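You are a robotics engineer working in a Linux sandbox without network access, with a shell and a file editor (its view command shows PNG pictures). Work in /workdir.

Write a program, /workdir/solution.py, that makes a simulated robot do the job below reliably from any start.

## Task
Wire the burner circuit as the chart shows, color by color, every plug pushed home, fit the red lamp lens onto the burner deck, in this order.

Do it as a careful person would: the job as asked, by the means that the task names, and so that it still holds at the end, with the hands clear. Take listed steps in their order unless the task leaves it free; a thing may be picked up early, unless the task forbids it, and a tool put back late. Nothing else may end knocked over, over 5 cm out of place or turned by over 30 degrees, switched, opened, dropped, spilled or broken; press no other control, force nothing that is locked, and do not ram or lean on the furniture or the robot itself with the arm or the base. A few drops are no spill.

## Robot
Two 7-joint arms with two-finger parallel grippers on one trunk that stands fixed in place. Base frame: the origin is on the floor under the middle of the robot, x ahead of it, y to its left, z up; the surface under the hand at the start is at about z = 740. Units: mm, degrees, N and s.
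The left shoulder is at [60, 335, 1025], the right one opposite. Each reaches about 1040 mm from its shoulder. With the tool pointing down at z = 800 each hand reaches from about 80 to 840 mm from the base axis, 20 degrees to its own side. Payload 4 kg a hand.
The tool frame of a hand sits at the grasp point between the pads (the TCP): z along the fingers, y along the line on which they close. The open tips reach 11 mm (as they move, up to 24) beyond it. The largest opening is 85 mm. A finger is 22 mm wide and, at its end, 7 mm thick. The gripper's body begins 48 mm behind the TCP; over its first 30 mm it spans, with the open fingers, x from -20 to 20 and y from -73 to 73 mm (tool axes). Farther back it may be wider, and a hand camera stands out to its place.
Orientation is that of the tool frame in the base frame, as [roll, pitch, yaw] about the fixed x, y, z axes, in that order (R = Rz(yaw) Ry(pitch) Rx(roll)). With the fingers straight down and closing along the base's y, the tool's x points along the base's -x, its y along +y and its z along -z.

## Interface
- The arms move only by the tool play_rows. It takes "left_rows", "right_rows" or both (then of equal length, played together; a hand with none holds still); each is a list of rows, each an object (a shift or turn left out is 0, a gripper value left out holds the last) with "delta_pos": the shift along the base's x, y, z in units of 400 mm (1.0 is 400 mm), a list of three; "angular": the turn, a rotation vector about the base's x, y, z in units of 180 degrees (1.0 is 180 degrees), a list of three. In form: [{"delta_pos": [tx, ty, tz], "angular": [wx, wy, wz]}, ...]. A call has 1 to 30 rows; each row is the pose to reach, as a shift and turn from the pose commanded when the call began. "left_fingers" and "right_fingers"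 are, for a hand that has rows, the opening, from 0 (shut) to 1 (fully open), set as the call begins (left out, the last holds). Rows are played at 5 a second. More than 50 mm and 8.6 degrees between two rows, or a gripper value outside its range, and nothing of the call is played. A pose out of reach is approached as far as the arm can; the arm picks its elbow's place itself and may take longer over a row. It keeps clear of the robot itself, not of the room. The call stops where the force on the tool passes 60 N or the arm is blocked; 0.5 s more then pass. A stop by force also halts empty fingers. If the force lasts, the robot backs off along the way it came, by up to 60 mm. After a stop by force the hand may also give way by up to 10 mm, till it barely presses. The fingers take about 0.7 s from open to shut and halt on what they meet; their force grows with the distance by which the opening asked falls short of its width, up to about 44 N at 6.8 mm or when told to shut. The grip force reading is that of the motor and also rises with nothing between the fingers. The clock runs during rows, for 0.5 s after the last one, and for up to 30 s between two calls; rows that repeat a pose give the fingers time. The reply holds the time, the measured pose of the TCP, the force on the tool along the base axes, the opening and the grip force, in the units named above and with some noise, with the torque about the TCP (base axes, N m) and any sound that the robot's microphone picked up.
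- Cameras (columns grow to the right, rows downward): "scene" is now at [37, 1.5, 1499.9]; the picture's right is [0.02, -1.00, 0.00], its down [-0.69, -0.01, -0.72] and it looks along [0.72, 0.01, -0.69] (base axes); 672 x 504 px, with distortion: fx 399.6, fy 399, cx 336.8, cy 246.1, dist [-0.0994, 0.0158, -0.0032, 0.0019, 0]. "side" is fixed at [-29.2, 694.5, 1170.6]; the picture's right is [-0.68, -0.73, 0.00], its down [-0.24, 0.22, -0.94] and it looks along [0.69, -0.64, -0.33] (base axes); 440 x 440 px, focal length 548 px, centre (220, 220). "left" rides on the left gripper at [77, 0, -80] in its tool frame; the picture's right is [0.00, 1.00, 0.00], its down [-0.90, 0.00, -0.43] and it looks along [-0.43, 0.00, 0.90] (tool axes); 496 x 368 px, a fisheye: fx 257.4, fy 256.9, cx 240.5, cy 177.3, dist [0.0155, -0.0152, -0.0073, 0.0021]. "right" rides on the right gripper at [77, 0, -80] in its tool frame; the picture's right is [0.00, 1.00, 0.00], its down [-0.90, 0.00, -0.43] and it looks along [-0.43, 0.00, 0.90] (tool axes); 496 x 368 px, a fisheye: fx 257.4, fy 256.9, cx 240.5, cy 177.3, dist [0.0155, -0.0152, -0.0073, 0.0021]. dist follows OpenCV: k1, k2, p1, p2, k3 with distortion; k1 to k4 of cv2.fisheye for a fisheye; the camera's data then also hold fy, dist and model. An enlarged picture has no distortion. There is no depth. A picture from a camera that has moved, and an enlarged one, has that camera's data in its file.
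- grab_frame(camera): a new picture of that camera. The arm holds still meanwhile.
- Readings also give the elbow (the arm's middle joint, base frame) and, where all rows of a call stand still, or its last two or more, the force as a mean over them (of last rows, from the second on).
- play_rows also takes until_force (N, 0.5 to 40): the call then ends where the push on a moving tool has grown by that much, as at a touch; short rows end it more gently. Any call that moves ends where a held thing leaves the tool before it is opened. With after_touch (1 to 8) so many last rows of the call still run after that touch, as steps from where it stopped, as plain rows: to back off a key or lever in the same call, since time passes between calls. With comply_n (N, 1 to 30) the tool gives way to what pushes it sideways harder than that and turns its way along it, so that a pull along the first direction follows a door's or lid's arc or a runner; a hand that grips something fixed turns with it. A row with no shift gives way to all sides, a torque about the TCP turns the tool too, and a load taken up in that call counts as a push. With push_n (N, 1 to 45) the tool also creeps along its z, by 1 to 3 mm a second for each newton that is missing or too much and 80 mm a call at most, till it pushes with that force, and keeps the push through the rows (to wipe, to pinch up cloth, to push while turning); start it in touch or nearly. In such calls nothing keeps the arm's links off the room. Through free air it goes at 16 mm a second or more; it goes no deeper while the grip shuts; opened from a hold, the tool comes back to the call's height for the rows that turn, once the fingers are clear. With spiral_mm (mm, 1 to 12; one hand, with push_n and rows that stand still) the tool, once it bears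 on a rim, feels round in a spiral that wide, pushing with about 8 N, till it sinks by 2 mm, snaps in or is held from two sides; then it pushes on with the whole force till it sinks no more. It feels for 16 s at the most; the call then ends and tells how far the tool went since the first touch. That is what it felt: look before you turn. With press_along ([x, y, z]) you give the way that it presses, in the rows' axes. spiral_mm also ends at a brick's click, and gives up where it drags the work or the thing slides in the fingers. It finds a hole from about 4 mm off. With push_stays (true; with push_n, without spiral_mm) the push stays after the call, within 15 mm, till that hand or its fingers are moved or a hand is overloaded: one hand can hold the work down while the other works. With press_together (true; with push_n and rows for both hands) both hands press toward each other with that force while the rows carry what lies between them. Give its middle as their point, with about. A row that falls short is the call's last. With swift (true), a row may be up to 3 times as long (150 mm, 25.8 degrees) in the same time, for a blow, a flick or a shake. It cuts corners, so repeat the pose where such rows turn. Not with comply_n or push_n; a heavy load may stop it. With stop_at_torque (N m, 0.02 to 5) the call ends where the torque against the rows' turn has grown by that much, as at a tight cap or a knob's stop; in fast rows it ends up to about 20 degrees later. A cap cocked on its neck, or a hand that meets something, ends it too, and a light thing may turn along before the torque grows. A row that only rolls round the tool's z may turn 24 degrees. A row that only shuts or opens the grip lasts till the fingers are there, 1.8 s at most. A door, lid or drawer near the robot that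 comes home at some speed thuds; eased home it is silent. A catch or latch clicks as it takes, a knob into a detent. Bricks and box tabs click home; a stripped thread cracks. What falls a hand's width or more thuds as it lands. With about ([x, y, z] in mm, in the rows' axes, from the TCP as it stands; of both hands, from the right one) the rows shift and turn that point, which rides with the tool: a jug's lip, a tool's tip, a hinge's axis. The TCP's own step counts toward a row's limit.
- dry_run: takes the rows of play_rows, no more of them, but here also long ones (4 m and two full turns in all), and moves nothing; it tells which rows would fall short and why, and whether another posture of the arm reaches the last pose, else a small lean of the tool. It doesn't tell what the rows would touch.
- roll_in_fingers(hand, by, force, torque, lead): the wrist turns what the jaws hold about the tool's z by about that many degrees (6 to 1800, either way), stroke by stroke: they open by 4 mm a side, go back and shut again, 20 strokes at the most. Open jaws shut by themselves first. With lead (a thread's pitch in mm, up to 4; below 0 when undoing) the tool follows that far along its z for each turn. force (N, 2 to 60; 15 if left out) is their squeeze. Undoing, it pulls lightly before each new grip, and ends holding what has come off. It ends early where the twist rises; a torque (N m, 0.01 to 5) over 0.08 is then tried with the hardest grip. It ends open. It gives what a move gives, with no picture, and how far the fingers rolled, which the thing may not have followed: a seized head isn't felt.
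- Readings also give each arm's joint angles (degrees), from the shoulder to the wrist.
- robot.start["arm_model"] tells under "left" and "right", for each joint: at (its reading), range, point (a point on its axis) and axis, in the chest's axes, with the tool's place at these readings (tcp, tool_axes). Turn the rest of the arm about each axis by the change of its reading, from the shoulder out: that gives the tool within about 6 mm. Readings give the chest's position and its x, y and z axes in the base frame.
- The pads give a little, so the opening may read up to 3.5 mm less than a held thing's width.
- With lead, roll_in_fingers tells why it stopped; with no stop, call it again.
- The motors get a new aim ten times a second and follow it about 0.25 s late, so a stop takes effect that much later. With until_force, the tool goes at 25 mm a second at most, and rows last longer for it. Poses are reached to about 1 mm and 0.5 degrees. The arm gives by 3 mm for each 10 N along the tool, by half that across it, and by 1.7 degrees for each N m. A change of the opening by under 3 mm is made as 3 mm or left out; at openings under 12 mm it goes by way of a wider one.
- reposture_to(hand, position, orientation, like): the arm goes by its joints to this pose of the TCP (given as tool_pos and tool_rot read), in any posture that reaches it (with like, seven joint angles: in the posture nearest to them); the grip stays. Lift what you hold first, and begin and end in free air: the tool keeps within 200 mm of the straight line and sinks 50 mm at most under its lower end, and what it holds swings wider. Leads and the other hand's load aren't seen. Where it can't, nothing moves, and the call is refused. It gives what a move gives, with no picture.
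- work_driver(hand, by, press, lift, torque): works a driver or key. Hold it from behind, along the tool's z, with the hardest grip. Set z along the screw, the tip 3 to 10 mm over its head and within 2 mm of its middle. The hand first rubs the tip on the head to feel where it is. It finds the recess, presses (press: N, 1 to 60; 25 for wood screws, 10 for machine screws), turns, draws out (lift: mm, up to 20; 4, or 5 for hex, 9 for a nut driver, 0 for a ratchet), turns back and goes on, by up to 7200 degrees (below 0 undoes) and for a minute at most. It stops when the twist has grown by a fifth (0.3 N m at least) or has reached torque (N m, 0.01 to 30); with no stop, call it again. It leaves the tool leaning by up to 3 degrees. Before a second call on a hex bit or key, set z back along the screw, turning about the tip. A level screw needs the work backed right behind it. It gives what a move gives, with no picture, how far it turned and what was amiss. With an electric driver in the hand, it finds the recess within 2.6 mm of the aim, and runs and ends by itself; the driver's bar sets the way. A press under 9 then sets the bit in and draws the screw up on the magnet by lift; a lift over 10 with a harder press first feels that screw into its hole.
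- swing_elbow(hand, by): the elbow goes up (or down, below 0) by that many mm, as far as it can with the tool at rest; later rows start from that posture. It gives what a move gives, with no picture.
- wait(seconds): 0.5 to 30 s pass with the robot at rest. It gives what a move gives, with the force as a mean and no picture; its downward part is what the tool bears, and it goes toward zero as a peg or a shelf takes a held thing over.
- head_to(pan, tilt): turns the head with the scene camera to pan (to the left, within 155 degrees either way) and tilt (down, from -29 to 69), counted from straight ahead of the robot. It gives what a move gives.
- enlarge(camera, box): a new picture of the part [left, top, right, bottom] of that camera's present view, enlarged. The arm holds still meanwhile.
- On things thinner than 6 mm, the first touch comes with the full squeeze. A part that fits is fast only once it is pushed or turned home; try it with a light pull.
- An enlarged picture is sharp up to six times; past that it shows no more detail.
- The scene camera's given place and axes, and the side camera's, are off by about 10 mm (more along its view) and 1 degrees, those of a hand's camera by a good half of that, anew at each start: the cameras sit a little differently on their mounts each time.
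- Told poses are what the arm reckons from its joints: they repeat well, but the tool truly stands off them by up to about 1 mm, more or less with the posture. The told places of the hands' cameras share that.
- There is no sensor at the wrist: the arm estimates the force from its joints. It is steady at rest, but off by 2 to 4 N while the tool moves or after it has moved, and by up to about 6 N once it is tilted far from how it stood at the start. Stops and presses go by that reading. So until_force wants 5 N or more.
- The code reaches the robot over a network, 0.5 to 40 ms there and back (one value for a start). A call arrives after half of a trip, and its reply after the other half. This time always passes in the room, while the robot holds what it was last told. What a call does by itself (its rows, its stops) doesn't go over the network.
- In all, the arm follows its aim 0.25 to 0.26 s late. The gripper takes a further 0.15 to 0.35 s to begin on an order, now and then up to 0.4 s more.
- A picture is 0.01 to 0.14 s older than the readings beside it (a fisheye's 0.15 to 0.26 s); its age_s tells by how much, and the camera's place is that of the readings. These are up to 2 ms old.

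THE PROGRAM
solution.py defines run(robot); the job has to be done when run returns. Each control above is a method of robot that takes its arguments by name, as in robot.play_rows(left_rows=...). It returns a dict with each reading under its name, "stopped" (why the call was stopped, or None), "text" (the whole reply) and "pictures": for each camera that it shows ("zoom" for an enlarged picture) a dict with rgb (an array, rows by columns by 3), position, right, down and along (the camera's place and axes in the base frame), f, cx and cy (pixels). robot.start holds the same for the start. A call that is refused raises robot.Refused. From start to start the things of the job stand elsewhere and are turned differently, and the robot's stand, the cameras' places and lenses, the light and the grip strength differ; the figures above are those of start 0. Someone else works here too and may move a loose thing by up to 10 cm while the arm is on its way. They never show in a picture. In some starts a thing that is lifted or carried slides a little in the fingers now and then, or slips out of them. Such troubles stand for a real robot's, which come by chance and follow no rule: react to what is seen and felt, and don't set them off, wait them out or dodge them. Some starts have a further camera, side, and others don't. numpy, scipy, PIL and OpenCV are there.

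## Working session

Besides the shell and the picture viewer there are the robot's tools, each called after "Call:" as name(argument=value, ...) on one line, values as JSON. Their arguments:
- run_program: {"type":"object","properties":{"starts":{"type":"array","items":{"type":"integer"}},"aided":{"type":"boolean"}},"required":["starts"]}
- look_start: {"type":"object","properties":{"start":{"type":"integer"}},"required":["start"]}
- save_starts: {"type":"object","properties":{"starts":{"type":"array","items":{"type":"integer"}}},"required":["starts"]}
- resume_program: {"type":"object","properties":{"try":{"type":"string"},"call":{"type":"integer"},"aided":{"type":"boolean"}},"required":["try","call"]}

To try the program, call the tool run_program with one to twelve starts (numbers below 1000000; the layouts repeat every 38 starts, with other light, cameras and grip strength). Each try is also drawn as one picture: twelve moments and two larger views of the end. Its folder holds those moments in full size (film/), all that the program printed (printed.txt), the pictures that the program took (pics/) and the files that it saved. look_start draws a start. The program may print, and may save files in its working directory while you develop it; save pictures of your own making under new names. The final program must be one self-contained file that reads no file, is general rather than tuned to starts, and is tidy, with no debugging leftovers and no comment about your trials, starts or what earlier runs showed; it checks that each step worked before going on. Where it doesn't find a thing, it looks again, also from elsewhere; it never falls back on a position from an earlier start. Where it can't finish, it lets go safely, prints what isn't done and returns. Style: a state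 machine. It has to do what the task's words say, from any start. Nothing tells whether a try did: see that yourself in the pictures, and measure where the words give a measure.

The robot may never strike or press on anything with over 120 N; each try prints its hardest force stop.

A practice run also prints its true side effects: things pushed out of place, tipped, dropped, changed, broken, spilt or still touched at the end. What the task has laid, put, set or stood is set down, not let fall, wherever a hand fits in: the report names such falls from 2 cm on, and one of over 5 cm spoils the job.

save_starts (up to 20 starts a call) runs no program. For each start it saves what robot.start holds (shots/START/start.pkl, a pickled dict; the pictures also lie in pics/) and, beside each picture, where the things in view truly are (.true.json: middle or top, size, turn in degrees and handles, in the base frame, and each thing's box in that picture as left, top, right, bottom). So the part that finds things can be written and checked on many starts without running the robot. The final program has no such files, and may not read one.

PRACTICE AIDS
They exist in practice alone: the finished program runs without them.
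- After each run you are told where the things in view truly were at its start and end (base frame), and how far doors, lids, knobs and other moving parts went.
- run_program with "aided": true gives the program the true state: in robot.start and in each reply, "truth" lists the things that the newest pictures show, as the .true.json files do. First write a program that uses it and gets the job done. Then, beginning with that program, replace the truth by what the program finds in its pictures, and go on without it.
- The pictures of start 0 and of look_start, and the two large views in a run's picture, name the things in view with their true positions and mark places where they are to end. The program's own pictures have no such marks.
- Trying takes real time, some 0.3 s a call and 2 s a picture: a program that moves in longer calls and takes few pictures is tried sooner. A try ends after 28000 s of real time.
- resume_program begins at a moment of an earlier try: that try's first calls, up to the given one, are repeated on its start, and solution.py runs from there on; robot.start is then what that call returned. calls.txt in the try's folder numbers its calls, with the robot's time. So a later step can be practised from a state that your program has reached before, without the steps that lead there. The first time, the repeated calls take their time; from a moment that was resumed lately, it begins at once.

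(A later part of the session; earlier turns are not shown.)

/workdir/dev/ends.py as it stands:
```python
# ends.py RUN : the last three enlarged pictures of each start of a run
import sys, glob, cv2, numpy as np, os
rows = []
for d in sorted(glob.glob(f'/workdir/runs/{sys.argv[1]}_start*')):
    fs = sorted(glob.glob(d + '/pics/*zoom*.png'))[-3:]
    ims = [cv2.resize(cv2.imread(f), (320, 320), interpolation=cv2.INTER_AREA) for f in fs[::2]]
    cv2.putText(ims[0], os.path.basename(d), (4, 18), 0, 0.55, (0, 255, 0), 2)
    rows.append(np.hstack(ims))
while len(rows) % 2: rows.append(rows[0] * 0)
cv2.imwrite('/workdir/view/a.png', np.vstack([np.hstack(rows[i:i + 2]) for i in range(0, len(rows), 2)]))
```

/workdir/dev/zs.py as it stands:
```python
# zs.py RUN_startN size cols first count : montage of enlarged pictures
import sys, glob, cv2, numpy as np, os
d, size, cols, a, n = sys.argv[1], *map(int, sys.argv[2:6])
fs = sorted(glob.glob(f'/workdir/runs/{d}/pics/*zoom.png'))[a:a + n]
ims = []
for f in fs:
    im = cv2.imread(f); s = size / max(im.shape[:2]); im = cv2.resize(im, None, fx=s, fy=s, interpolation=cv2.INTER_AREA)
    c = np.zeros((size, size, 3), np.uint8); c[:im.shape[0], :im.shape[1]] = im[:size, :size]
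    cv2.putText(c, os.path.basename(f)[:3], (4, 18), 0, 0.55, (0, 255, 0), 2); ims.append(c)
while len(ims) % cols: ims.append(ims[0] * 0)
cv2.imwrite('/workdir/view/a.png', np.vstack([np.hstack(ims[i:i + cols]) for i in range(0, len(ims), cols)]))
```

Call:
run_program(starts=[19000,64614,68415,72216,76017,79818,83619,87420,91221,95022,98823,102624])

```text
start 19000: the program ran to its end; ended at 832 s after 596 calls; force stops 0; side effects: none; picture: runs/038_start19000/film.png
truly, at the start (base frame, mm): black wire middle [825.0, 325.0, 743.0]; black bullet plug middle [777.0, 247.0, 745.0], turned 157.0 degrees; black bullet plug middle [819.0, 234.0, 745.0], turned -12.0 degrees; red wire middle [657.0, 303.0, 743.0]; red bullet plug middle [639.0, 214.0, 745.0], turned 179.0 degrees; red bullet plug middle [683.0, 216.0, 745.0], turned 12.0 degrees; orange wire middle [503.0, 259.0, 743.0]; orange bullet plug middle [437.0, 197.0, 745.0], turned -26.0 degrees; orange bullet plug middle [474.0, 173.0, 745.0], turned -30.0 degrees; yellow wire middle [729.0, -335.0, 743.0]; yellow bullet plug middle [690.0, -252.0, 745.0], turned 15.0 degrees; yellow bullet plug middle [733.0, -243.0, 745.0], turned 15.0 degrees; blue wire middle [611.0, -397.0, 743.0]; blue bullet plug middle [578.0, -312.0, 745.0], turned 171.0 degrees; blue bullet plug middle [622.0, -306.0, 745.0], turned 19.0 degrees; burner deck middle [648.0, -5.0, 764.0], turned -90.0 degrees
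truly, at the end (base frame, mm): black wire middle [695.0, 103.0, 803.0]; black bullet plug middle [674.0, 145.0, 787.0], turned -170.0 degrees; black bullet plug middle [648.0, 81.0, 791.0], turned 110.0 degrees; red wire middle [626.0, 132.0, 872.0]; red bullet plug middle [614.0, 81.0, 791.0], turned -178.0 degrees; red bullet plug middle [628.0, 145.0, 787.0], turned -179.0 degrees; orange wire middle [706.0, 72.0, 805.0]; orange bullet plug middle [648.0, 53.0, 791.0], turned -119.0 degrees; orange bullet plug middle [707.0, 27.0, 787.0], turned 111.0 degrees; yellow wire middle [698.0, 3.0, 809.0]; yellow bullet plug middle [669.0, -33.0, 787.0], turned 0.0 degrees; yellow bullet plug middle [648.0, 25.0, 791.0], turned 108.0 degrees; blue wire middle [667.0, 7.0, 847.0]; blue bullet plug middle [614.0, 25.0, 791.0], turned 41.0 degrees; blue bullet plug middle [635.0, -33.0, 787.0], turned 3.0 degrees; burner deck middle [648.0, -5.0, 764.0], turned -90.0 degrees

start 64614: the program ran to its end; ended at 828 s after 607 calls; force stops 0; side effects: none; picture: runs/038_start64614/film.png
truly, at the start (base frame, mm): black wire middle [707.0, 314.0, 743.0]; black bullet plug middle [678.0, 226.0, 745.0], turned 173.0 degrees; black bullet plug middle [722.0, 223.0, 745.0], turned 1.0 degrees; red wire middle [651.0, 260.0, 743.0]; red bullet plug middle [600.0, 191.0, 745.0], turned 144.0 degrees; red bullet plug middle [636.0, 167.0, 745.0], turned -33.0 degrees; orange wire middle [408.0, 251.0, 743.0]; orange bullet plug middle [393.0, 161.0, 745.0], turned 11.0 degrees; orange bullet plug middle [437.0, 164.0, 745.0], turned 7.0 degrees; yellow wire middle [634.0, -445.0, 743.0]; yellow bullet plug middle [641.0, -354.0, 745.0],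 turned -15.0 degrees; yellow bullet plug middle [682.0, -368.0, 745.0], turned -14.0 degrees; blue wire middle [500.0, -292.0, 743.0]; blue bullet plug middle [432.0, -230.0, 745.0], turned -162.0 degrees; blue bullet plug middle [469.0, -206.0, 745.0], turned 45.0 degrees; burner deck middle [598.0, -55.0, 764.0], turned -90.0 degrees
truly, at the end (base frame, mm): black wire middle [654.0, 70.0, 822.0]; black bullet plug middle [598.0, 31.0, 791.0], turned 177.0 degrees; black bullet plug middle [624.0, 95.0, 787.0], turned 178.0 degrees; red wire middle [618.0, 59.0, 833.0]; red bullet plug middle [564.0, 31.0, 791.0], turned -163.0 degrees; red bullet plug middle [578.0, 95.0, 787.0], turned 142.0 degrees; orange wire middle [643.0, 31.0, 841.0]; orange bullet plug middle [657.0, -23.0, 787.0], turned -177.0 degrees; orange bullet plug middle [598.0, 3.0, 791.0], turned -135.0 degrees; yellow wire middle [648.0, -47.0, 810.0]; yellow bullet plug middle [619.0, -83.0, 787.0], turned -2.0 degrees; yellow bullet plug middle [598.0, -25.0, 791.0], turned 108.0 degrees; blue wire middle [617.0, -46.0, 827.0]; blue bullet plug middle [585.0, -83.0, 787.0], turned -3.0 degrees; blue bullet plug middle [564.0, -25.0, 791.0], turned 104.0 degrees; burner deck middle [598.0, -55.0, 764.0], turned -90.0 degrees

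start 68415: the program ran to its end; ended at 827 s after 595 calls; force stops 0; side effects: none; picture: runs/038_start68415/film.png
truly, at the start (base frame, mm): black wire middle [835.0, 359.0, 743.0]; black bullet plug middle [774.0, 290.0, 745.0], turned 147.0 degrees; black bullet plug middle [813.0, 270.0, 745.0], turned -22.0 degrees; red wire middle [457.0, 201.0, 743.0]; red bullet plug middle [481.0, 113.0, 745.0], turned -155.0 degrees; red bullet plug middle [519.0, 134.0, 745.0], turned 39.0 degrees; orange wire middle [470.0, 365.0, 743.0]; orange bullet plug middle [490.0, 276.0, 745.0], turned 33.0 degrees; orange bullet plug middle [529.0, 296.0, 745.0], turned 30.0 degrees; yellow wire middle [747.0, -320.0, 743.0]; yellow bullet plug middle [694.0, -244.0, 745.0], turned 25.0 degrees; yellow bullet plug middle [735.0, -229.0, 745.0], turned 25.0 degrees; blue wire middle [475.0, -222.0, 743.0]; blue bullet plug middle [500.0, -134.0, 745.0], turned 134.0 degrees; blue bullet plug middle [538.0, -156.0, 745.0], turned -19.0 degrees; burner deck middle [648.0, -5.0, 764.0], turned -90.0 degrees
truly, at the end (base frame, mm): black wire middle [694.0, 103.0, 804.0]; black bullet plug middle [674.0, 145.0, 787.0], turned -173.0 degrees; black bullet plug middle [648.0, 81.0, 791.0], turned 111.0 degrees; red wire middle [628.0, 131.0, 872.0]; red bullet plug middle [614.0, 81.0, 791.0], turned -179.0 degrees; red bullet plug middle [628.0, 145.0, 787.0], turned -177.0 degrees; orange wire middle [705.0, 71.0, 806.0]; orange bullet plug middle [648.0, 53.0, 791.0], turned -123.0 degrees; orange bullet plug middle [707.0, 27.0, 787.0], turned 112.0 degrees; yellow wire middle [701.0, 5.0, 819.0]; yellow bullet plug middle [669.0, -33.0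, 787.0], turned 0.0 degrees; yellow bullet plug middle [648.0, 25.0, 791.0], turned 108.0 degrees; blue wire middle [667.0, 11.0, 828.0]; blue bullet plug middle [635.0, -33.0, 787.0], turned -5.0 degrees; blue bullet plug middle [614.0, 25.0, 791.0], turned 104.0 degrees; burner deck middle [648.0, -5.0, 764.0], turned -90.0 degrees

start 72216: the program ran to its end; ended at 836 s after 605 calls; force stops 0; side effects: none; picture: runs/038_start72216/film.png
truly, at the start (base frame, mm): black wire middle [709.0, 362.0, 743.0]; black bullet plug middle [731.0, 273.0, 745.0], turned -158.0 degrees; black bullet plug middle [770.0, 294.0, 745.0], turned 33.0 degrees; red wire middle [606.0, 380.0, 743.0]; red bullet plug middle [589.0, 291.0, 745.0], turned 179.0 degrees; red bullet plug middle [633.0, 293.0, 745.0], turned 14.0 degrees; orange wire middle [499.0, 288.0, 743.0]; orange bullet plug middle [495.0, 197.0, 745.0], turned 18.0 degrees; orange bullet plug middle [538.0, 205.0, 745.0], turned 14.0 degrees; yellow wire middle [743.0, -389.0, 743.0]; yellow bullet plug middle [678.0, -324.0, 745.0], turned 34.0 degrees; yellow bullet plug middle [716.0, -302.0, 745.0], turned 35.0 degrees; blue wire middle [563.0, -389.0, 743.0]; blue bullet plug middle [549.0, -298.0, 745.0], turned 159.0 degrees; blue bullet plug middle [593.0, -302.0, 745.0], turned 6.0 degrees; burner deck middle [648.0, -5.0, 764.0], turned -90.0 degrees
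truly, at the end (base frame, mm): black wire middle [694.0, 103.0, 802.0]; black bullet plug middle [674.0, 145.0, 787.0], turned -175.0 degrees; black bullet plug middle [648.0, 81.0, 791.0], turned 111.0 degrees; red wire middle [661.0, 108.0, 818.0]; red bullet plug middle [628.0, 145.0, 787.0], turned -162.0 degrees; red bullet plug middle [614.0, 81.0, 792.0], turned 107.0 degrees; orange wire middle [691.0, 82.0, 841.0]; orange bullet plug middle [707.0, 27.0, 787.0], turned -165.0 degrees; orange bullet plug middle [648.0, 53.0, 791.0], turned -142.0 degrees; yellow wire middle [699.0, 4.0, 851.0]; yellow bullet plug middle [648.0, 25.0, 791.0], turned 39.0 degrees; yellow bullet plug middle [669.0, -33.0, 787.0], turned 12.0 degrees; blue wire middle [667.0, 2.0, 820.0]; blue bullet plug middle [635.0, -33.0, 787.0], turned -6.0 degrees; blue bullet plug middle [614.0, 25.0, 791.0], turned 104.0 degrees; burner deck middle [648.0, -5.0, 764.0], turned -90.0 degrees
the red plug has moved in the fingers

start 76017: the program ran to its end; ended at 833 s after 599 calls; force stops 0; side effects: none; picture: runs/038_start76017/film.png
truly, at the start (base frame, mm): black wire middle [816.0, 212.0, 743.0]; black bullet plug middle [760.0, 139.0, 745.0], turned 151.0 degrees; black bullet plug middle [801.0, 122.0, 745.0], turned -18.0 degrees; red wire middle [675.0, 354.0, 743.0]; red bullet plug middle [642.0, 269.0, 745.0], turned 169.0 degrees; red bullet plug middle [686.0, 264.0, 745.0], turned 2.0 degrees; orange wire middle [455.0, 279.0, 743.0]; orange bullet plug middle [461.0, 188.0, 745.0], turned 25.0 degrees; orange bullet plug middle [503.0, 201.0, 745.0], turned 21.0 degrees; yellow wire middle [797.0, -281.0, 743.0]; yellow bullet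 plug middle [751.0, -202.0, 745.0], turned 18.0 degrees; yellow bullet plug middle [793.0, -190.0, 745.0], turned 21.0 degrees; blue wire middle [579.0, -361.0, 743.0]; blue bullet plug middle [609.0, -275.0, 745.0], turned 131.0 degrees; blue bullet plug middle [646.0, -299.0, 745.0], turned -22.0 degrees; burner deck middle [648.0, -5.0, 764.0], turned -90.0 degrees
truly, at the end (base frame, mm): black wire middle [687.0, 131.0, 852.0]; black bullet plug middle [648.0, 81.0, 791.0], turned 156.0 degrees; black bullet plug middle [674.0, 145.0, 787.0], turned -152.0 degrees; red wire middle [663.0, 92.0, 817.0]; red bullet plug middle [628.0, 145.0, 787.0], turned -169.0 degrees; red bullet plug middle [614.0, 81.0, 791.0], turned 110.0 degrees; orange wire middle [695.0, 82.0, 835.0]; orange bullet plug middle [707.0, 27.0, 787.0], turned -178.0 degrees; orange bullet plug middle [648.0, 53.0, 791.0], turned -138.0 degrees; yellow wire middle [694.0, 0.0, 860.0]; yellow bullet plug middle [648.0, 25.0, 791.0], turned 46.0 degrees; yellow bullet plug middle [669.0, -33.0, 787.0], turned -14.0 degrees; blue wire middle [667.0, 1.0, 820.0]; blue bullet plug middle [635.0, -33.0, 787.0], turned -7.0 degrees; blue bullet plug middle [614.0, 25.0, 791.0], turned 105.0 degrees; burner deck middle [648.0, -5.0, 764.0], turned -90.0 degrees

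start 79818: the program ran to its end; ended at 866 s after 624 calls; force stops 0; side effects: none; picture: runs/038_start79818/film.png
truly, at the start (base frame, mm): black wire middle [652.0, 431.0, 743.0]; black bullet plug middle [626.0, 343.0, 745.0], turned 172.0 degrees; black bullet plug middle [670.0, 342.0, 745.0], turned 3.0 degrees; red wire middle [588.0, 370.0, 743.0]; red bullet plug middle [540.0, 292.0, 745.0], turned 158.0 degrees; red bullet plug middle [582.0, 279.0, 745.0], turned -8.0 degrees; orange wire middle [412.0, 381.0, 743.0]; orange bullet plug middle [418.0, 290.0, 745.0], turned 24.0 degrees; orange bullet plug middle [460.0, 303.0, 745.0], turned 21.0 degrees; yellow wire middle [777.0, -286.0, 743.0]; yellow bullet plug middle [748.0, -199.0, 745.0], turned 8.0 degrees; yellow bullet plug middle [792.0, -196.0, 745.0], turned 8.0 degrees; blue wire middle [573.0, -268.0, 743.0]; blue bullet plug middle [561.0, -178.0, 745.0], turned 157.0 degrees; blue bullet plug middle [605.0, -183.0, 745.0], turned 5.0 degrees; burner deck middle [598.0, 45.0, 764.0], turned -90.0 degrees
truly, at the end (base frame, mm): black wire middle [650.0, 175.0, 843.0]; black bullet plug middle [598.0, 131.0, 791.0], turned 173.0 degrees; black bullet plug middle [624.0, 195.0, 787.0], turned -179.0 degrees; red wire middle [619.0, 147.0, 837.0]; red bullet plug middle [578.0, 195.0, 787.0], turned -166.0 degrees; red bullet plug middle [564.0, 131.0, 791.0], turned 109.0 degrees; orange wire middle [652.0, 118.0, 803.0]; orange bullet plug middle [598.0, 103.0, 791.0], turned -122.0 degrees; orange bullet plug middle [657.0, 77.0, 787.0], turned 112.0 degrees; yellow wire middle [647.0, 53.0, 810.0]; yellow bullet plug middle [619.0, 17.0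, 787.0], turned 1.0 degrees; yellow bullet plug middle [598.0, 75.0, 791.0], turned 101.0 degrees; blue wire middle [617.0, 62.0, 827.0]; blue bullet plug middle [585.0, 17.0, 787.0], turned -6.0 degrees; blue bullet plug middle [564.0, 75.0, 791.0], turned 104.0 degrees; burner deck middle [598.0, 45.0, 764.0], turned -90.0 degrees
the lens has moved in the fingers
the right arm fell short of its goal
the right arm fell short of its goal

start 83619: the program ran to its end; ended at 853 s after 595 calls; force stops 0; side effects: none; picture: runs/038_start83619/film.png
truly, at the start (base frame, mm): black wire middle [671.0, 376.0, 743.0]; black bullet plug middle [640.0, 289.0, 745.0], turned 168.0 degrees; black bullet plug middle [684.0, 285.0, 745.0], turned -1.0 degrees; red wire middle [575.0, 395.0, 743.0]; red bullet plug middle [563.0, 305.0, 745.0], turned -177.0 degrees; red bullet plug middle [606.0, 309.0, 745.0], turned 16.0 degrees; orange wire middle [449.0, 360.0, 743.0]; orange bullet plug middle [393.0, 288.0, 745.0], turned -17.0 degrees; orange bullet plug middle [433.0, 270.0, 745.0], turned -21.0 degrees; yellow wire middle [704.0, -264.0, 743.0]; yellow bullet plug middle [694.0, -173.0, 745.0], turned -4.0 degrees; yellow bullet plug middle [738.0, -179.0, 745.0], turned -4.0 degrees; blue wire middle [577.0, -351.0, 743.0]; blue bullet plug middle [561.0, -261.0, 745.0], turned 160.0 degrees; blue bullet plug middle [605.0, -264.0, 745.0], turned 8.0 degrees; burner deck middle [598.0, 45.0, 764.0], turned -90.0 degrees
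truly, at the end (base frame, mm): black wire middle [641.0, 174.0, 798.0]; black bullet plug middle [598.0, 131.0, 791.0], turned 168.0 degrees; black bullet plug middle [624.0, 195.0, 787.0], turned 178.0 degrees; red wire middle [615.0, 139.0, 806.0]; red bullet plug middle [578.0, 195.0, 787.0], turned -168.0 degrees; red bullet plug middle [564.0, 131.0, 791.0], turned 107.0 degrees; orange wire middle [647.0, 110.0, 795.0]; orange bullet plug middle [598.0, 103.0, 791.0], turned -117.0 degrees; orange bullet plug middle [657.0, 77.0, 787.0], turned 112.0 degrees; yellow wire middle [650.0, 55.0, 817.0]; yellow bullet plug middle [619.0, 17.0, 787.0], turned 2.0 degrees; yellow bullet plug middle [598.0, 75.0, 791.0], turned 105.0 degrees; blue wire middle [617.0, 61.0, 827.0]; blue bullet plug middle [585.0, 17.0, 787.0], turned -8.0 degrees; blue bullet plug middle [564.0, 75.0, 791.0], turned 104.0 degrees; burner deck middle [598.0, 45.0, 764.0], turned -90.0 degrees

start 87420: the program ran to its end; ended at 838 s after 593 calls; force stops 0; side effects: none; picture: runs/038_start87420/film.png
truly, at the start (base frame, mm): black wire middle [702.0, 299.0, 743.0]; black bullet plug middle [734.0, 213.0, 745.0], turned -151.0 degrees; black bullet plug middle [770.0, 238.0, 745.0], turned 39.0 degrees; red wire middle [635.0, 369.0, 743.0]; red bullet plug middle [619.0, 279.0, 745.0], turned 5.0 degrees; red bullet plug middle [663.0, 282.0, 746.0], turned 86.0 degrees; orange wire middle [471.0, 323.0, 743.0]; orange bullet plug middle [489.0, 234.0, 745.0], turned 32.0 degrees; orange bullet plug middle [529.0, 252.0, 745.0], turned 28.0 degrees; yellow wire middle [722.0, -360.0, 743.0]; yellow bullet plug middle [684.0, -276.0, 745.0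], turned 14.0 degrees; yellow bullet plug middle [728.0, -268.0, 745.0], turned 14.0 degrees; blue wire middle [499.0, -350.0, 743.0]; blue bullet plug middle [467.0, -264.0, 745.0], turned 170.0 degrees; blue bullet plug middle [511.0, -260.0, 745.0], turned 17.0 degrees; burner deck middle [648.0, -5.0, 764.0], turned -90.0 degrees
truly, at the end (base frame, mm): black wire middle [664.0, 131.0, 872.0]; black bullet plug middle [648.0, 81.0, 791.0], turned 178.0 degrees; black bullet plug middle [674.0, 145.0, 787.0], turned -176.0 degrees; red wire middle [627.0, 130.0, 872.0]; red bullet plug middle [614.0, 81.0, 791.0], turned -175.0 degrees; red bullet plug middle [628.0, 145.0, 787.0], turned 179.0 degrees; orange wire middle [703.0, 69.0, 806.0]; orange bullet plug middle [648.0, 53.0, 791.0], turned -121.0 degrees; orange bullet plug middle [707.0, 27.0, 787.0], turned 111.0 degrees; yellow wire middle [701.0, 5.0, 817.0]; yellow bullet plug middle [669.0, -33.0, 787.0], turned -2.0 degrees; yellow bullet plug middle [648.0, 25.0, 791.0], turned 109.0 degrees; blue wire middle [667.0, 11.0, 828.0]; blue bullet plug middle [635.0, -33.0, 787.0], turned -5.0 degrees; blue bullet plug middle [614.0, 25.0, 791.0], turned 104.0 degrees; burner deck middle [648.0, -5.0, 764.0], turned -90.0 degrees

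start 91221: the program ran to its end; ended at 858 s after 604 calls; force stops 0; side effects: none; picture: runs/038_start91221/film.png
truly, at the start (base frame, mm): black wire middle [755.0, 344.0, 743.0]; black bullet plug middle [721.0, 259.0, 745.0], turned 166.0 degrees; black bullet plug middle [764.0, 253.0, 745.0], turned -3.0 degrees; red wire middle [638.0, 376.0, 743.0]; red bullet plug middle [640.0, 284.0, 745.0], turned -167.0 degrees; red bullet plug middle [683.0, 296.0, 745.0], turned 55.0 degrees; orange wire middle [571.0, 345.0, 743.0]; orange bullet plug middle [535.0, 261.0, 745.0], turned -2.0 degrees; orange bullet plug middle [578.0, 254.0, 745.0], turned -6.0 degrees; yellow wire middle [801.0, -367.0, 743.0]; yellow bullet plug middle [742.0, -297.0, 745.0], turned 30.0 degrees; yellow bullet plug middle [781.0, -277.0, 745.0], turned 30.0 degrees; blue wire middle [486.0, -345.0, 743.0]; blue bullet plug middle [496.0, -254.0, 745.0], turned 144.0 degrees; blue bullet plug middle [537.0, -270.0, 745.0], turned -9.0 degrees; burner deck middle [648.0, -5.0, 764.0], turned -90.0 degrees
truly, at the end (base frame, mm): black wire middle [694.0, 103.0, 803.0]; black bullet plug middle [674.0, 145.0, 787.0], turned -171.0 degrees; black bullet plug middle [648.0, 81.0, 791.0], turned 111.0 degrees; red wire middle [660.0, 110.0, 814.0]; red bullet plug middle [628.0, 145.0, 787.0], turned -164.0 degrees; red bullet plug middle [614.0, 81.0, 791.0], turned 110.0 degrees; orange wire middle [704.0, 69.0, 806.0]; orange bullet plug middle [648.0, 53.0, 791.0], turned -119.0 degrees; orange bullet plug middle [707.0, 27.0, 787.0], turned 111.0 degrees; yellow wire middle [698.0, 4.0, 811.0]; yellow bullet plug middle [669.0, -33.0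, 787.0], turned 1.0 degrees; yellow bullet plug middle [648.0, 25.0, 791.0], turned 105.0 degrees; blue wire middle [667.0, 7.0, 847.0]; blue bullet plug middle [614.0, 25.0, 791.0], turned 42.0 degrees; blue bullet plug middle [635.0, -33.0, 787.0], turned 5.0 degrees; burner deck middle [648.0, -5.0, 764.0], turned -90.0 degrees

start 95022: the program ran to its end; ended at 848 s after 606 calls; force stops 0; side effects: none; picture: runs/038_start95022/film.png
truly, at the start (base frame, mm): black wire middle [699.0, 384.0, 743.0]; black bullet plug middle [663.0, 300.0, 745.0], turned 165.0 degrees; black bullet plug middle [707.0, 293.0, 745.0], turned -4.0 degrees; red wire middle [564.0, 386.0, 743.0]; red bullet plug middle [528.0, 302.0, 745.0], turned 167.0 degrees; red bullet plug middle [571.0, 294.0, 745.0], turned 0.0 degrees; orange wire middle [403.0, 383.0, 743.0]; orange bullet plug middle [389.0, 293.0, 745.0], turned 12.0 degrees; orange bullet plug middle [433.0, 297.0, 745.0], turned 8.0 degrees; yellow wire middle [800.0, -223.0, 743.0]; yellow bullet plug middle [743.0, -151.0, 745.0], turned 28.0 degrees; yellow bullet plug middle [784.0, -133.0, 745.0], turned 28.0 degrees; blue wire middle [432.0, -302.0, 743.0]; blue bullet plug middle [431.0, -211.0, 745.0], turned 150.0 degrees; blue bullet plug middle [474.0, -221.0, 745.0], turned -2.0 degrees; burner deck middle [598.0, 45.0, 764.0], turned -90.0 degrees
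truly, at the end (base frame, mm): black wire middle [644.0, 152.0, 803.0]; black bullet plug middle [624.0, 195.0, 787.0], turned -172.0 degrees; black bullet plug middle [598.0, 131.0, 791.0], turned 110.0 degrees; red wire middle [611.0, 160.0, 815.0]; red bullet plug middle [578.0, 195.0, 787.0], turned -164.0 degrees; red bullet plug middle [564.0, 131.0, 791.0], turned 109.0 degrees; orange wire middle [655.0, 118.0, 810.0]; orange bullet plug middle [598.0, 103.0, 791.0], turned -121.0 degrees; orange bullet plug middle [657.0, 77.0, 787.0], turned 110.0 degrees; yellow wire middle [647.0, 53.0, 809.0]; yellow bullet plug middle [619.0, 17.0, 787.0], turned 1.0 degrees; yellow bullet plug middle [598.0, 75.0, 791.0], turned 99.0 degrees; blue wire middle [617.0, 57.0, 846.0]; blue bullet plug middle [564.0, 75.0, 791.0], turned 40.0 degrees; blue bullet plug middle [585.0, 17.0, 787.0], turned 13.0 degrees; burner deck middle [598.0, 45.0, 764.0], turned -90.0 degrees

start 98823: the program ran to its end; ended at 841 s after 607 calls; force stops 0; side effects: none; picture: runs/038_start98823/film.png
truly, at the start (base frame, mm): black wire middle [673.0, 267.0, 743.0]; black bullet plug middle [631.0, 186.0, 745.0], turned 161.0 degrees; black bullet plug middle [674.0, 176.0, 745.0], turned -8.0 degrees; red wire middle [554.0, 283.0, 743.0]; red bullet plug middle [524.0, 197.0, 745.0], turned 171.0 degrees; red bullet plug middle [568.0, 192.0, 745.0], turned 4.0 degrees; orange wire middle [457.0, 307.0, 743.0]; orange bullet plug middle [421.0, 223.0, 745.0], turned -2.0 degrees; orange bullet plug middle [465.0, 216.0, 745.0], turned -6.0 degrees; yellow wire middle [730.0, -316.0, 743.0]; yellow bullet plug middle [703.0, -228.0, 745.0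], turned 6.0 degrees; yellow bullet plug middle [747.0, -226.0, 745.0], turned 7.0 degrees; blue wire middle [567.0, -429.0, 743.0]; blue bullet plug middle [515.0, -354.0, 745.0], turned -175.0 degrees; blue bullet plug middle [557.0, -339.0, 745.0], turned 32.0 degrees; burner deck middle [598.0, -55.0, 764.0], turned -90.0 degrees
truly, at the end (base frame, mm): black wire middle [645.0, 52.0, 802.0]; black bullet plug middle [624.0, 95.0, 787.0], turned -171.0 degrees; black bullet plug middle [598.0, 31.0, 791.0], turned 108.0 degrees; red wire middle [610.0, 60.0, 817.0]; red bullet plug middle [578.0, 95.0, 787.0], turned -171.0 degrees; red bullet plug middle [564.0, 31.0, 791.0], turned 110.0 degrees; orange wire middle [644.0, 32.0, 840.0]; orange bullet plug middle [657.0, -23.0, 787.0], turned -173.0 degrees; orange bullet plug middle [598.0, 3.0, 791.0], turned -140.0 degrees; yellow wire middle [649.0, -46.0, 851.0]; yellow bullet plug middle [598.0, -25.0, 791.0], turned 36.0 degrees; yellow bullet plug middle [619.0, -83.0, 787.0], turned 12.0 degrees; blue wire middle [616.0, -48.0, 819.0]; blue bullet plug middle [585.0, -83.0, 787.0], turned -1.0 degrees; blue bullet plug middle [564.0, -25.0, 791.0], turned 104.0 degrees; burner deck middle [598.0, -55.0, 764.0], turned -90.0 degrees

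start 102624: the program ran to its end; ended at 888 s after 617 calls; force stops 0; side effects: none; picture: runs/038_start102624/film.png
truly, at the start (base frame, mm): black wire middle [686.0, 338.0, 743.0]; black bullet plug middle [713.0, 250.0, 745.0], turned -154.0 degrees; black bullet plug middle [751.0, 274.0, 745.0], turned 37.0 degrees; red wire middle [507.0, 419.0, 744.0]; red bullet plug middle [524.0, 328.0, 746.0], turned 68.0 degrees; red bullet plug middle [568.0, 351.0, 746.0], turned 167.0 degrees; orange wire middle [528.0, 357.0, 743.0]; orange bullet plug middle [486.0, 276.0, 745.0], turned -7.0 degrees; orange bullet plug middle [529.0, 266.0, 745.0], turned -9.0 degrees; yellow wire middle [609.0, -309.0, 743.0]; yellow bullet plug middle [640.0, -222.0, 745.0], turned -30.0 degrees; yellow bullet plug middle [677.0, -247.0, 745.0], turned -29.0 degrees; blue wire middle [499.0, -303.0, 743.0]; blue bullet plug middle [485.0, -213.0, 745.0], turned 159.0 degrees; blue bullet plug middle [529.0, -217.0, 745.0], turned 6.0 degrees; burner deck middle [548.0, 45.0, 764.0], turned -90.0 degrees
truly, at the end (base frame, mm): black wire middle [594.0, 175.0, 802.0]; black bullet plug middle [548.0, 131.0, 791.0], turned 174.0 degrees; black bullet plug middle [574.0, 195.0, 787.0], turned -178.0 degrees; red wire middle [566.0, 141.0, 809.0]; red bullet plug middle [528.0, 195.0, 787.0], turned -123.0 degrees; red bullet plug middle [514.0, 131.0, 792.0], turned 111.0 degrees; orange wire middle [599.0, 110.0, 794.0]; orange bullet plug middle [548.0, 103.0, 791.0], turned -125.0 degrees; orange bullet plug middle [607.0, 77.0, 787.0], turned 109.0 degrees; yellow wire middle [597.0, 51.0, 806.0]; yellow bullet plug middle [569.0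, 17.0, 787.0], turned -1.0 degrees; yellow bullet plug middle [548.0, 75.0, 791.0], turned 108.0 degrees; blue wire middle [567.0, 62.0, 826.0]; blue bullet plug middle [535.0, 17.0, 787.0], turned -2.0 degrees; blue bullet plug middle [514.0, 75.0, 791.0], turned 104.0 degrees; burner deck middle [548.0, 45.0, 764.0], turned -90.0 degrees
```

```bash
cd /workdir && python dev/ends.py 038 && cp view/a.png view/b.png && ls runs/038_start79818/pics/*zoom.png | wc -l && python - <<'EOF'
import glob
n=len(glob.glob('/workdir/runs/038_start79818/pics/*zoom.png'))
import os; os.system(f'python /workdir/dev/zs.py 038_start79818 260 7 {n-21} 21')
EOF
tail -85 runs/038_start79818/calls.txt | tr '\n' ';'
```

```text
182
540 743.1 s play_rows;541 744.3 s head_to;542 744.3 s grab_frame;543 744.3 s enlarge;544 744.3 s enlarge;545 744.3 s enlarge;546 747.1 s reposture_to;547 750.0 s reposture_to;548 751.3 s head_to;549 751.3 s grab_frame;550 751.3 s enlarge;551 753.1 s head_to;552 753.1 s grab_frame;553 753.1 s enlarge;554 754.6 s head_to;555 754.6 s grab_frame;556 754.7 s enlarge;557 763.8 s reposture_to;558 765.3 s play_rows;559 765.3 s enlarge;560 765.4 s enlarge;561 767.4 s swing_elbow;562 769.3 s play_rows;563 769.3 s enlarge;564 769.4 s enlarge;565 772.4 s play_rows;566 775.0 s swing_elbow;567 777.5 s play_rows;568 777.5 s enlarge;569 780.0 s play_rows;570 781.7 s play_rows;571 783.9 s play_rows;572 787.9 s play_rows;573 787.9 s enlarge;574 787.9 s enlarge;575 790.1 s play_rows;576 792.4 s play_rows;577 794.5 s play_rows;578 796.2 s play_rows;579 797.1 s play_rows;580 798.0 s play_rows;581 799.0 s play_rows;582 799.9 s play_rows;583 801.0 s play_rows;584 801.0 s enlarge;585 802.9 s swing_elbow;586 805.1 s play_rows;587 808.4 s play_rows;588 809.2 s play_rows;589 811.3 s play_rows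;590 812.2 s play_rows;591 813.5 s play_rows;592 813.5 s enlarge;593 813.5 s enlarge;594 815.8 s play_rows;595 818.1 s play_rows;596 819.0 s play_rows;597 821.1 s play_rows;598 822.9 s play_rows;599 823.8 s play_rows;600 824.7 s play_rows;601 825.6 s play_rows;602 826.5 s play_rows;603 827.6 s play_rows;604 828.5 s play_rows;605 828.5 s enlarge;606 830.9 s play_rows;607 833.2 s play_rows;608 835.5 s play_rows;609 837.8 s play_rows;610 839.5 s play_rows;611 841.0 s play_rows;612 843.7 s play_rows;613 844.4 s play_rows;614 845.1 s play_rows;615 855.4 s reposture_to;616 856.6 s head_to;617 856.6 s grab_frame;618 856.6 s enlarge;619 856.6 s enlarge;620 856.6 s enlarge;621 858.7 s play_rows;622 861.4 s reposture_to;623 863.1 s play_rows;624 866.1 s reposture_to;
```

View /workdir/view/b.png

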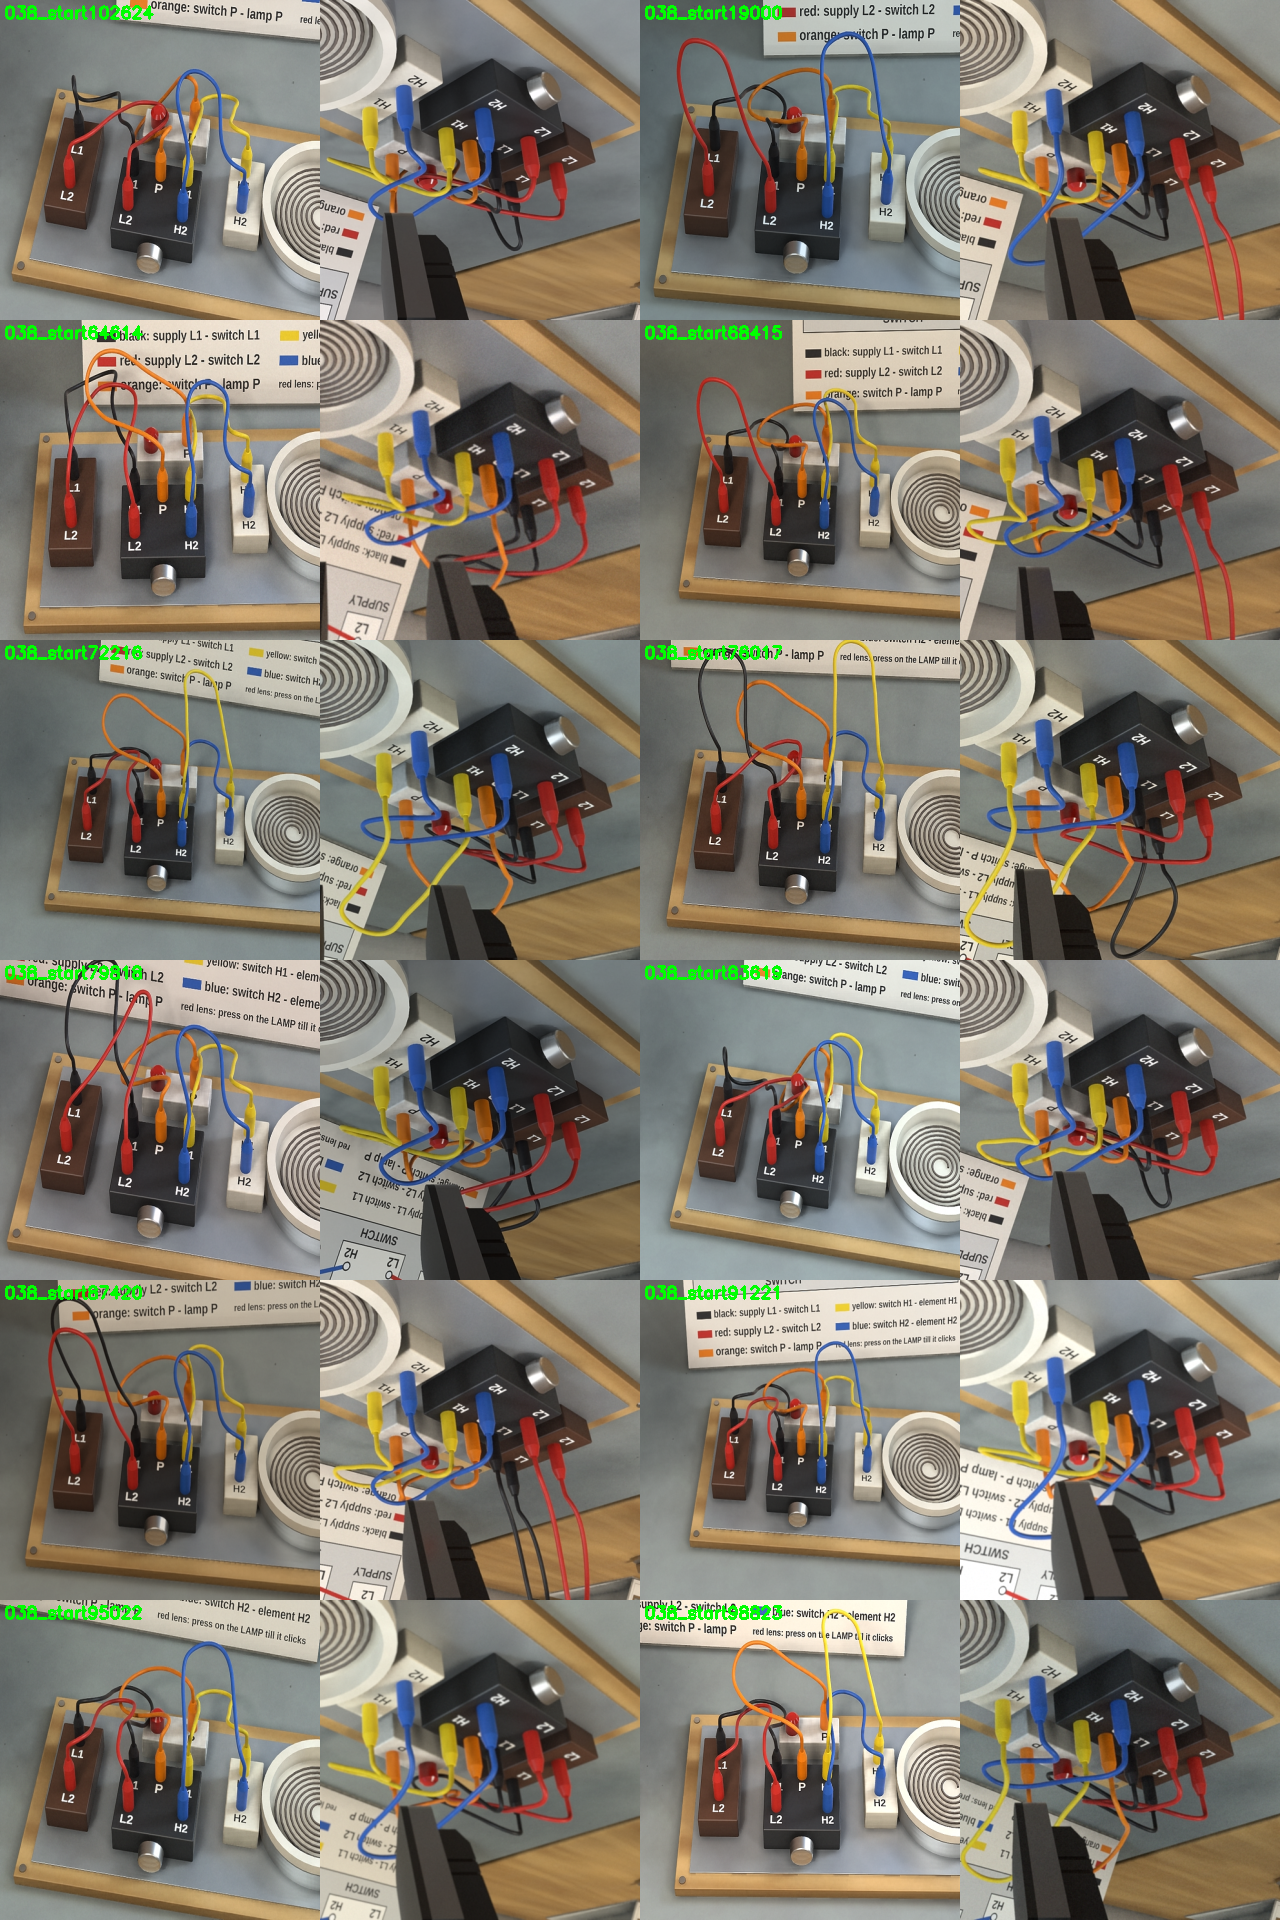

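View /workdir/view/a.png

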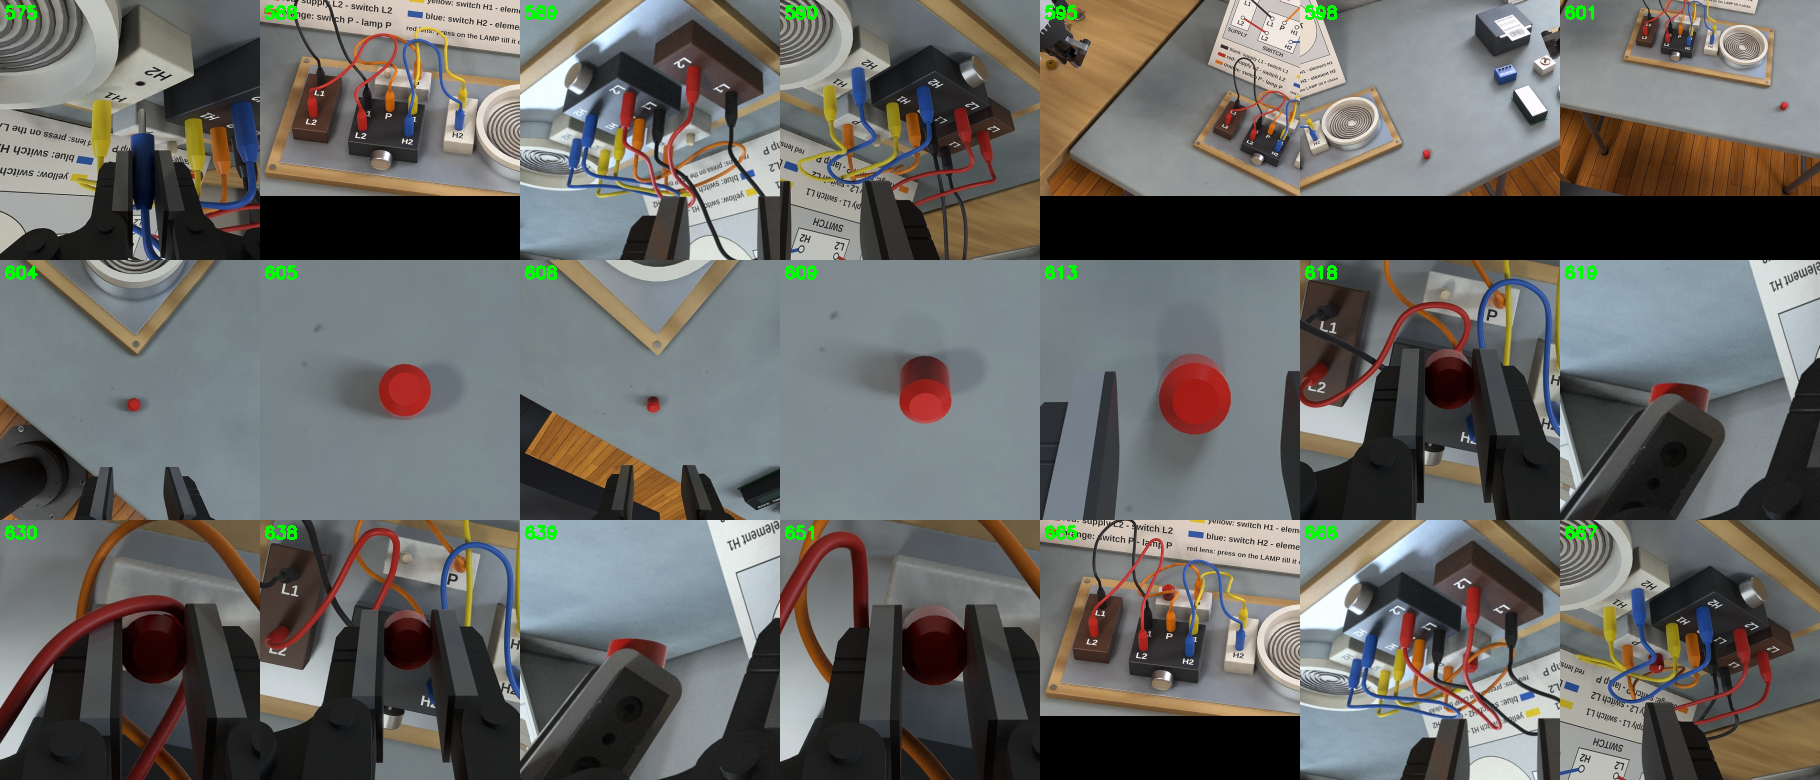

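```bash
cd /workdir && cp solution.py dev/solution_038.py && cat > solution.py <<'EOF'
def run(robot):
    print(robot.start["text"][:1800])
    print([k for k in robot.start])
EOF
```

```text
(no output)
```

Call:
resume_program(try="038_start79818", call=587)

```text
start 79818: the program ran to its end; ended at 815 s after 0 calls; force stops 0; side effects: zone lens is still touched; zone red lead is still touched; picture: runs/039_start79818/film.png
truly, at the start (base frame, mm): black wire middle [652.0, 431.0, 743.0]; black bullet plug middle [626.0, 343.0, 745.0], turned 172.0 degrees; black bullet plug middle [670.0, 342.0, 745.0], turned 3.0 degrees; red wire middle [588.0, 370.0, 743.0]; red bullet plug middle [540.0, 292.0, 745.0], turned 158.0 degrees; red bullet plug middle [582.0, 279.0, 745.0], turned -8.0 degrees; orange wire middle [412.0, 381.0, 743.0]; orange bullet plug middle [418.0, 290.0, 745.0], turned 24.0 degrees; orange bullet plug middle [460.0, 303.0, 745.0], turned 21.0 degrees; yellow wire middle [777.0, -286.0, 743.0]; yellow bullet plug middle [748.0, -199.0, 745.0], turned 8.0 degrees; yellow bullet plug middle [792.0, -196.0, 745.0], turned 8.0 degrees; blue wire middle [573.0, -268.0, 743.0]; blue bullet plug middle [561.0, -178.0, 745.0], turned 157.0 degrees; blue bullet plug middle [605.0, -183.0, 745.0], turned 5.0 degrees; burner deck middle [598.0, 45.0, 764.0], turned -90.0 degrees
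truly, at the end (base frame, mm): black wire middle [630.0, 177.0, 867.0]; black bullet plug middle [598.0, 131.0, 791.0], turned 169.0 degrees; black bullet plug middle [624.0, 195.0, 787.0], turned -172.0 degrees; red wire middle [604.0, 147.0, 866.0]; red bullet plug middle [578.0, 195.0, 787.0], turned -166.0 degrees; red bullet plug middle [564.0, 131.0, 791.0], turned 109.0 degrees; orange wire middle [652.0, 118.0, 805.0]; orange bullet plug middle [598.0, 103.0, 791.0], turned -121.0 degrees; orange bullet plug middle [657.0, 77.0, 787.0], turned 111.0 degrees; yellow wire middle [650.0, 58.0, 823.0]; yellow bullet plug middle [619.0, 17.0, 787.0], turned 4.0 degrees; yellow bullet plug middle [598.0, 75.0, 791.0], turned 102.0 degrees; blue wire middle [561.0, 84.0, 803.0]; blue bullet plug middle [585.0, 17.0, 787.0], turned -8.0 degrees; blue bullet plug middle [490.0, 86.0, 751.0], turned 75.0 degrees; burner deck middle [598.0, 45.0, 764.0], turned -90.0 degrees
clock: 814.7
left_tool_pos: [624.7, 222.1, 970.1]
left_tool_rot: [-179.9, 34.9, 140.2]
left_ft_force: [-0.5, 0.1, -1.2]
left_mean force: [1.8, -0.8, -0.43]
left_moment: [-0.08, -0.15, -0.2]
left_grip_width: 20.1
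left_finger_force: 0.1
left_joint angles: [-42.8, 70.5, -102.8, 99.8, 81.3, 66.0, 157.2]
left_elbow: [340.0, 608.1, 1171.0]
right_tool_pos: [615.9, 119.3, 933.6]
right_tool_rot: [179.8, -20.9, 13.1]
right_ft_force: [-3.0, 1.6, -2.9]
right_mean force: [-5.58, 7.45, -13.37]
right_moment: [-0.11, -0.09, 0.01]
right_grip_width: 15.6
right_finger_force: 30.6
right_joint angles: [20.1, 68.4, -81.8, 55.2, 86.1, 86.0, -61.5]
right_elbow: [429.0, -207.0, 1185.1]
left joints allow a turn about the tool's z of: [20.0, -360.0]
right joints allow a turn about the tool's z of: [110.0, -230.0]
chest position: [0.3, -0.0, 1024.9]
chest axes: [[1.0, 0.0, -0.0001], [0.0, 1.0, -0.0001], [0.0001, 0.0001, 1.0]]
head pan, tilt: [12.3, 60.8]
stops so far: 2
stopped in row 11 (right hand): the arm was blocked; the commanded pose is now the measured one
['stopped', 'text', 'clock', 'left_tool_pos', 'left_tool_rot', 'left_ft_force', 'left_mean force', 'left_moment', 'left_grip_width', 'left_finger_force', 'left_joint angles', 'left_elbow', 'right_tool_pos', 'right_tool_rot', 'right_ft_force', 'right_mean force', 'right_moment', 'right_grip_width', 'right_finger_force', 'right_joint angles', 'right_elbow', "left joints allow a turn about the tool's z of", "right joints allow a turn about the tool's z of", 'chest position', 'chest axes', 'head pan, tilt', 'stops so far', 'stopped in row 11 (right hand)', 'pictures', 'arm_model']
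```

```bash
cd /workdir && cp dev/solution_038.py solution.py && ls -d runs/039* && cat runs/039*/printed.txt | head -40
```

```text
runs/039_start79818
clock: 814.7
left_tool_pos: [624.7, 222.1, 970.1]
left_tool_rot: [-179.9, 34.9, 140.2]
left_ft_force: [-0.5, 0.1, -1.2]
left_mean force: [1.8, -0.8, -0.43]
left_moment: [-0.08, -0.15, -0.2]
left_grip_width: 20.1
left_finger_force: 0.1
left_joint angles: [-42.8, 70.5, -102.8, 99.8, 81.3, 66.0, 157.2]
left_elbow: [340.0, 608.1, 1171.0]
right_tool_pos: [615.9, 119.3, 933.6]
right_tool_rot: [179.8, -20.9, 13.1]
right_ft_force: [-3.0, 1.6, -2.9]
right_mean force: [-5.58, 7.45, -13.37]
right_moment: [-0.11, -0.09, 0.01]
right_grip_width: 15.6
right_finger_force: 30.6
right_joint angles: [20.1, 68.4, -81.8, 55.2, 86.1, 86.0, -61.5]
right_elbow: [429.0, -207.0, 1185.1]
left joints allow a turn about the tool's z of: [20.0, -360.0]
right joints allow a turn about the tool's z of: [110.0, -230.0]
chest position: [0.3, -0.0, 1024.9]
chest axes: [[1.0, 0.0, -0.0001], [0.0, 1.0, -0.0001], [0.0001, 0.0001, 1.0]]
head pan, tilt: [12.3, 60.8]
stops so far: 2
stopped in row 11 (right hand): the arm was blocked; the commanded pose is now the measured one
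['stopped', 'text', 'clock', 'left_tool_pos', 'left_tool_rot', 'left_ft_force', 'left_mean force', 'left_moment', 'left_grip_width', 'left_finger_force', 'left_joint angles', 'left_elbow', 'right_tool_pos', 'right_tool_rot', 'right_ft_force', 'right_mean force', 'right_moment', 'right_grip_width', 'right_finger_force', 'right_joint angles', 'right_elbow', "left joints allow a turn about the tool's z of", "right joints allow a turn about the tool's z of", 'chest position', 'chest axes', 'head pan, tilt', 'stops so far', 'stopped in row 11 (right hand)', 'pictures', 'arm_model']
```

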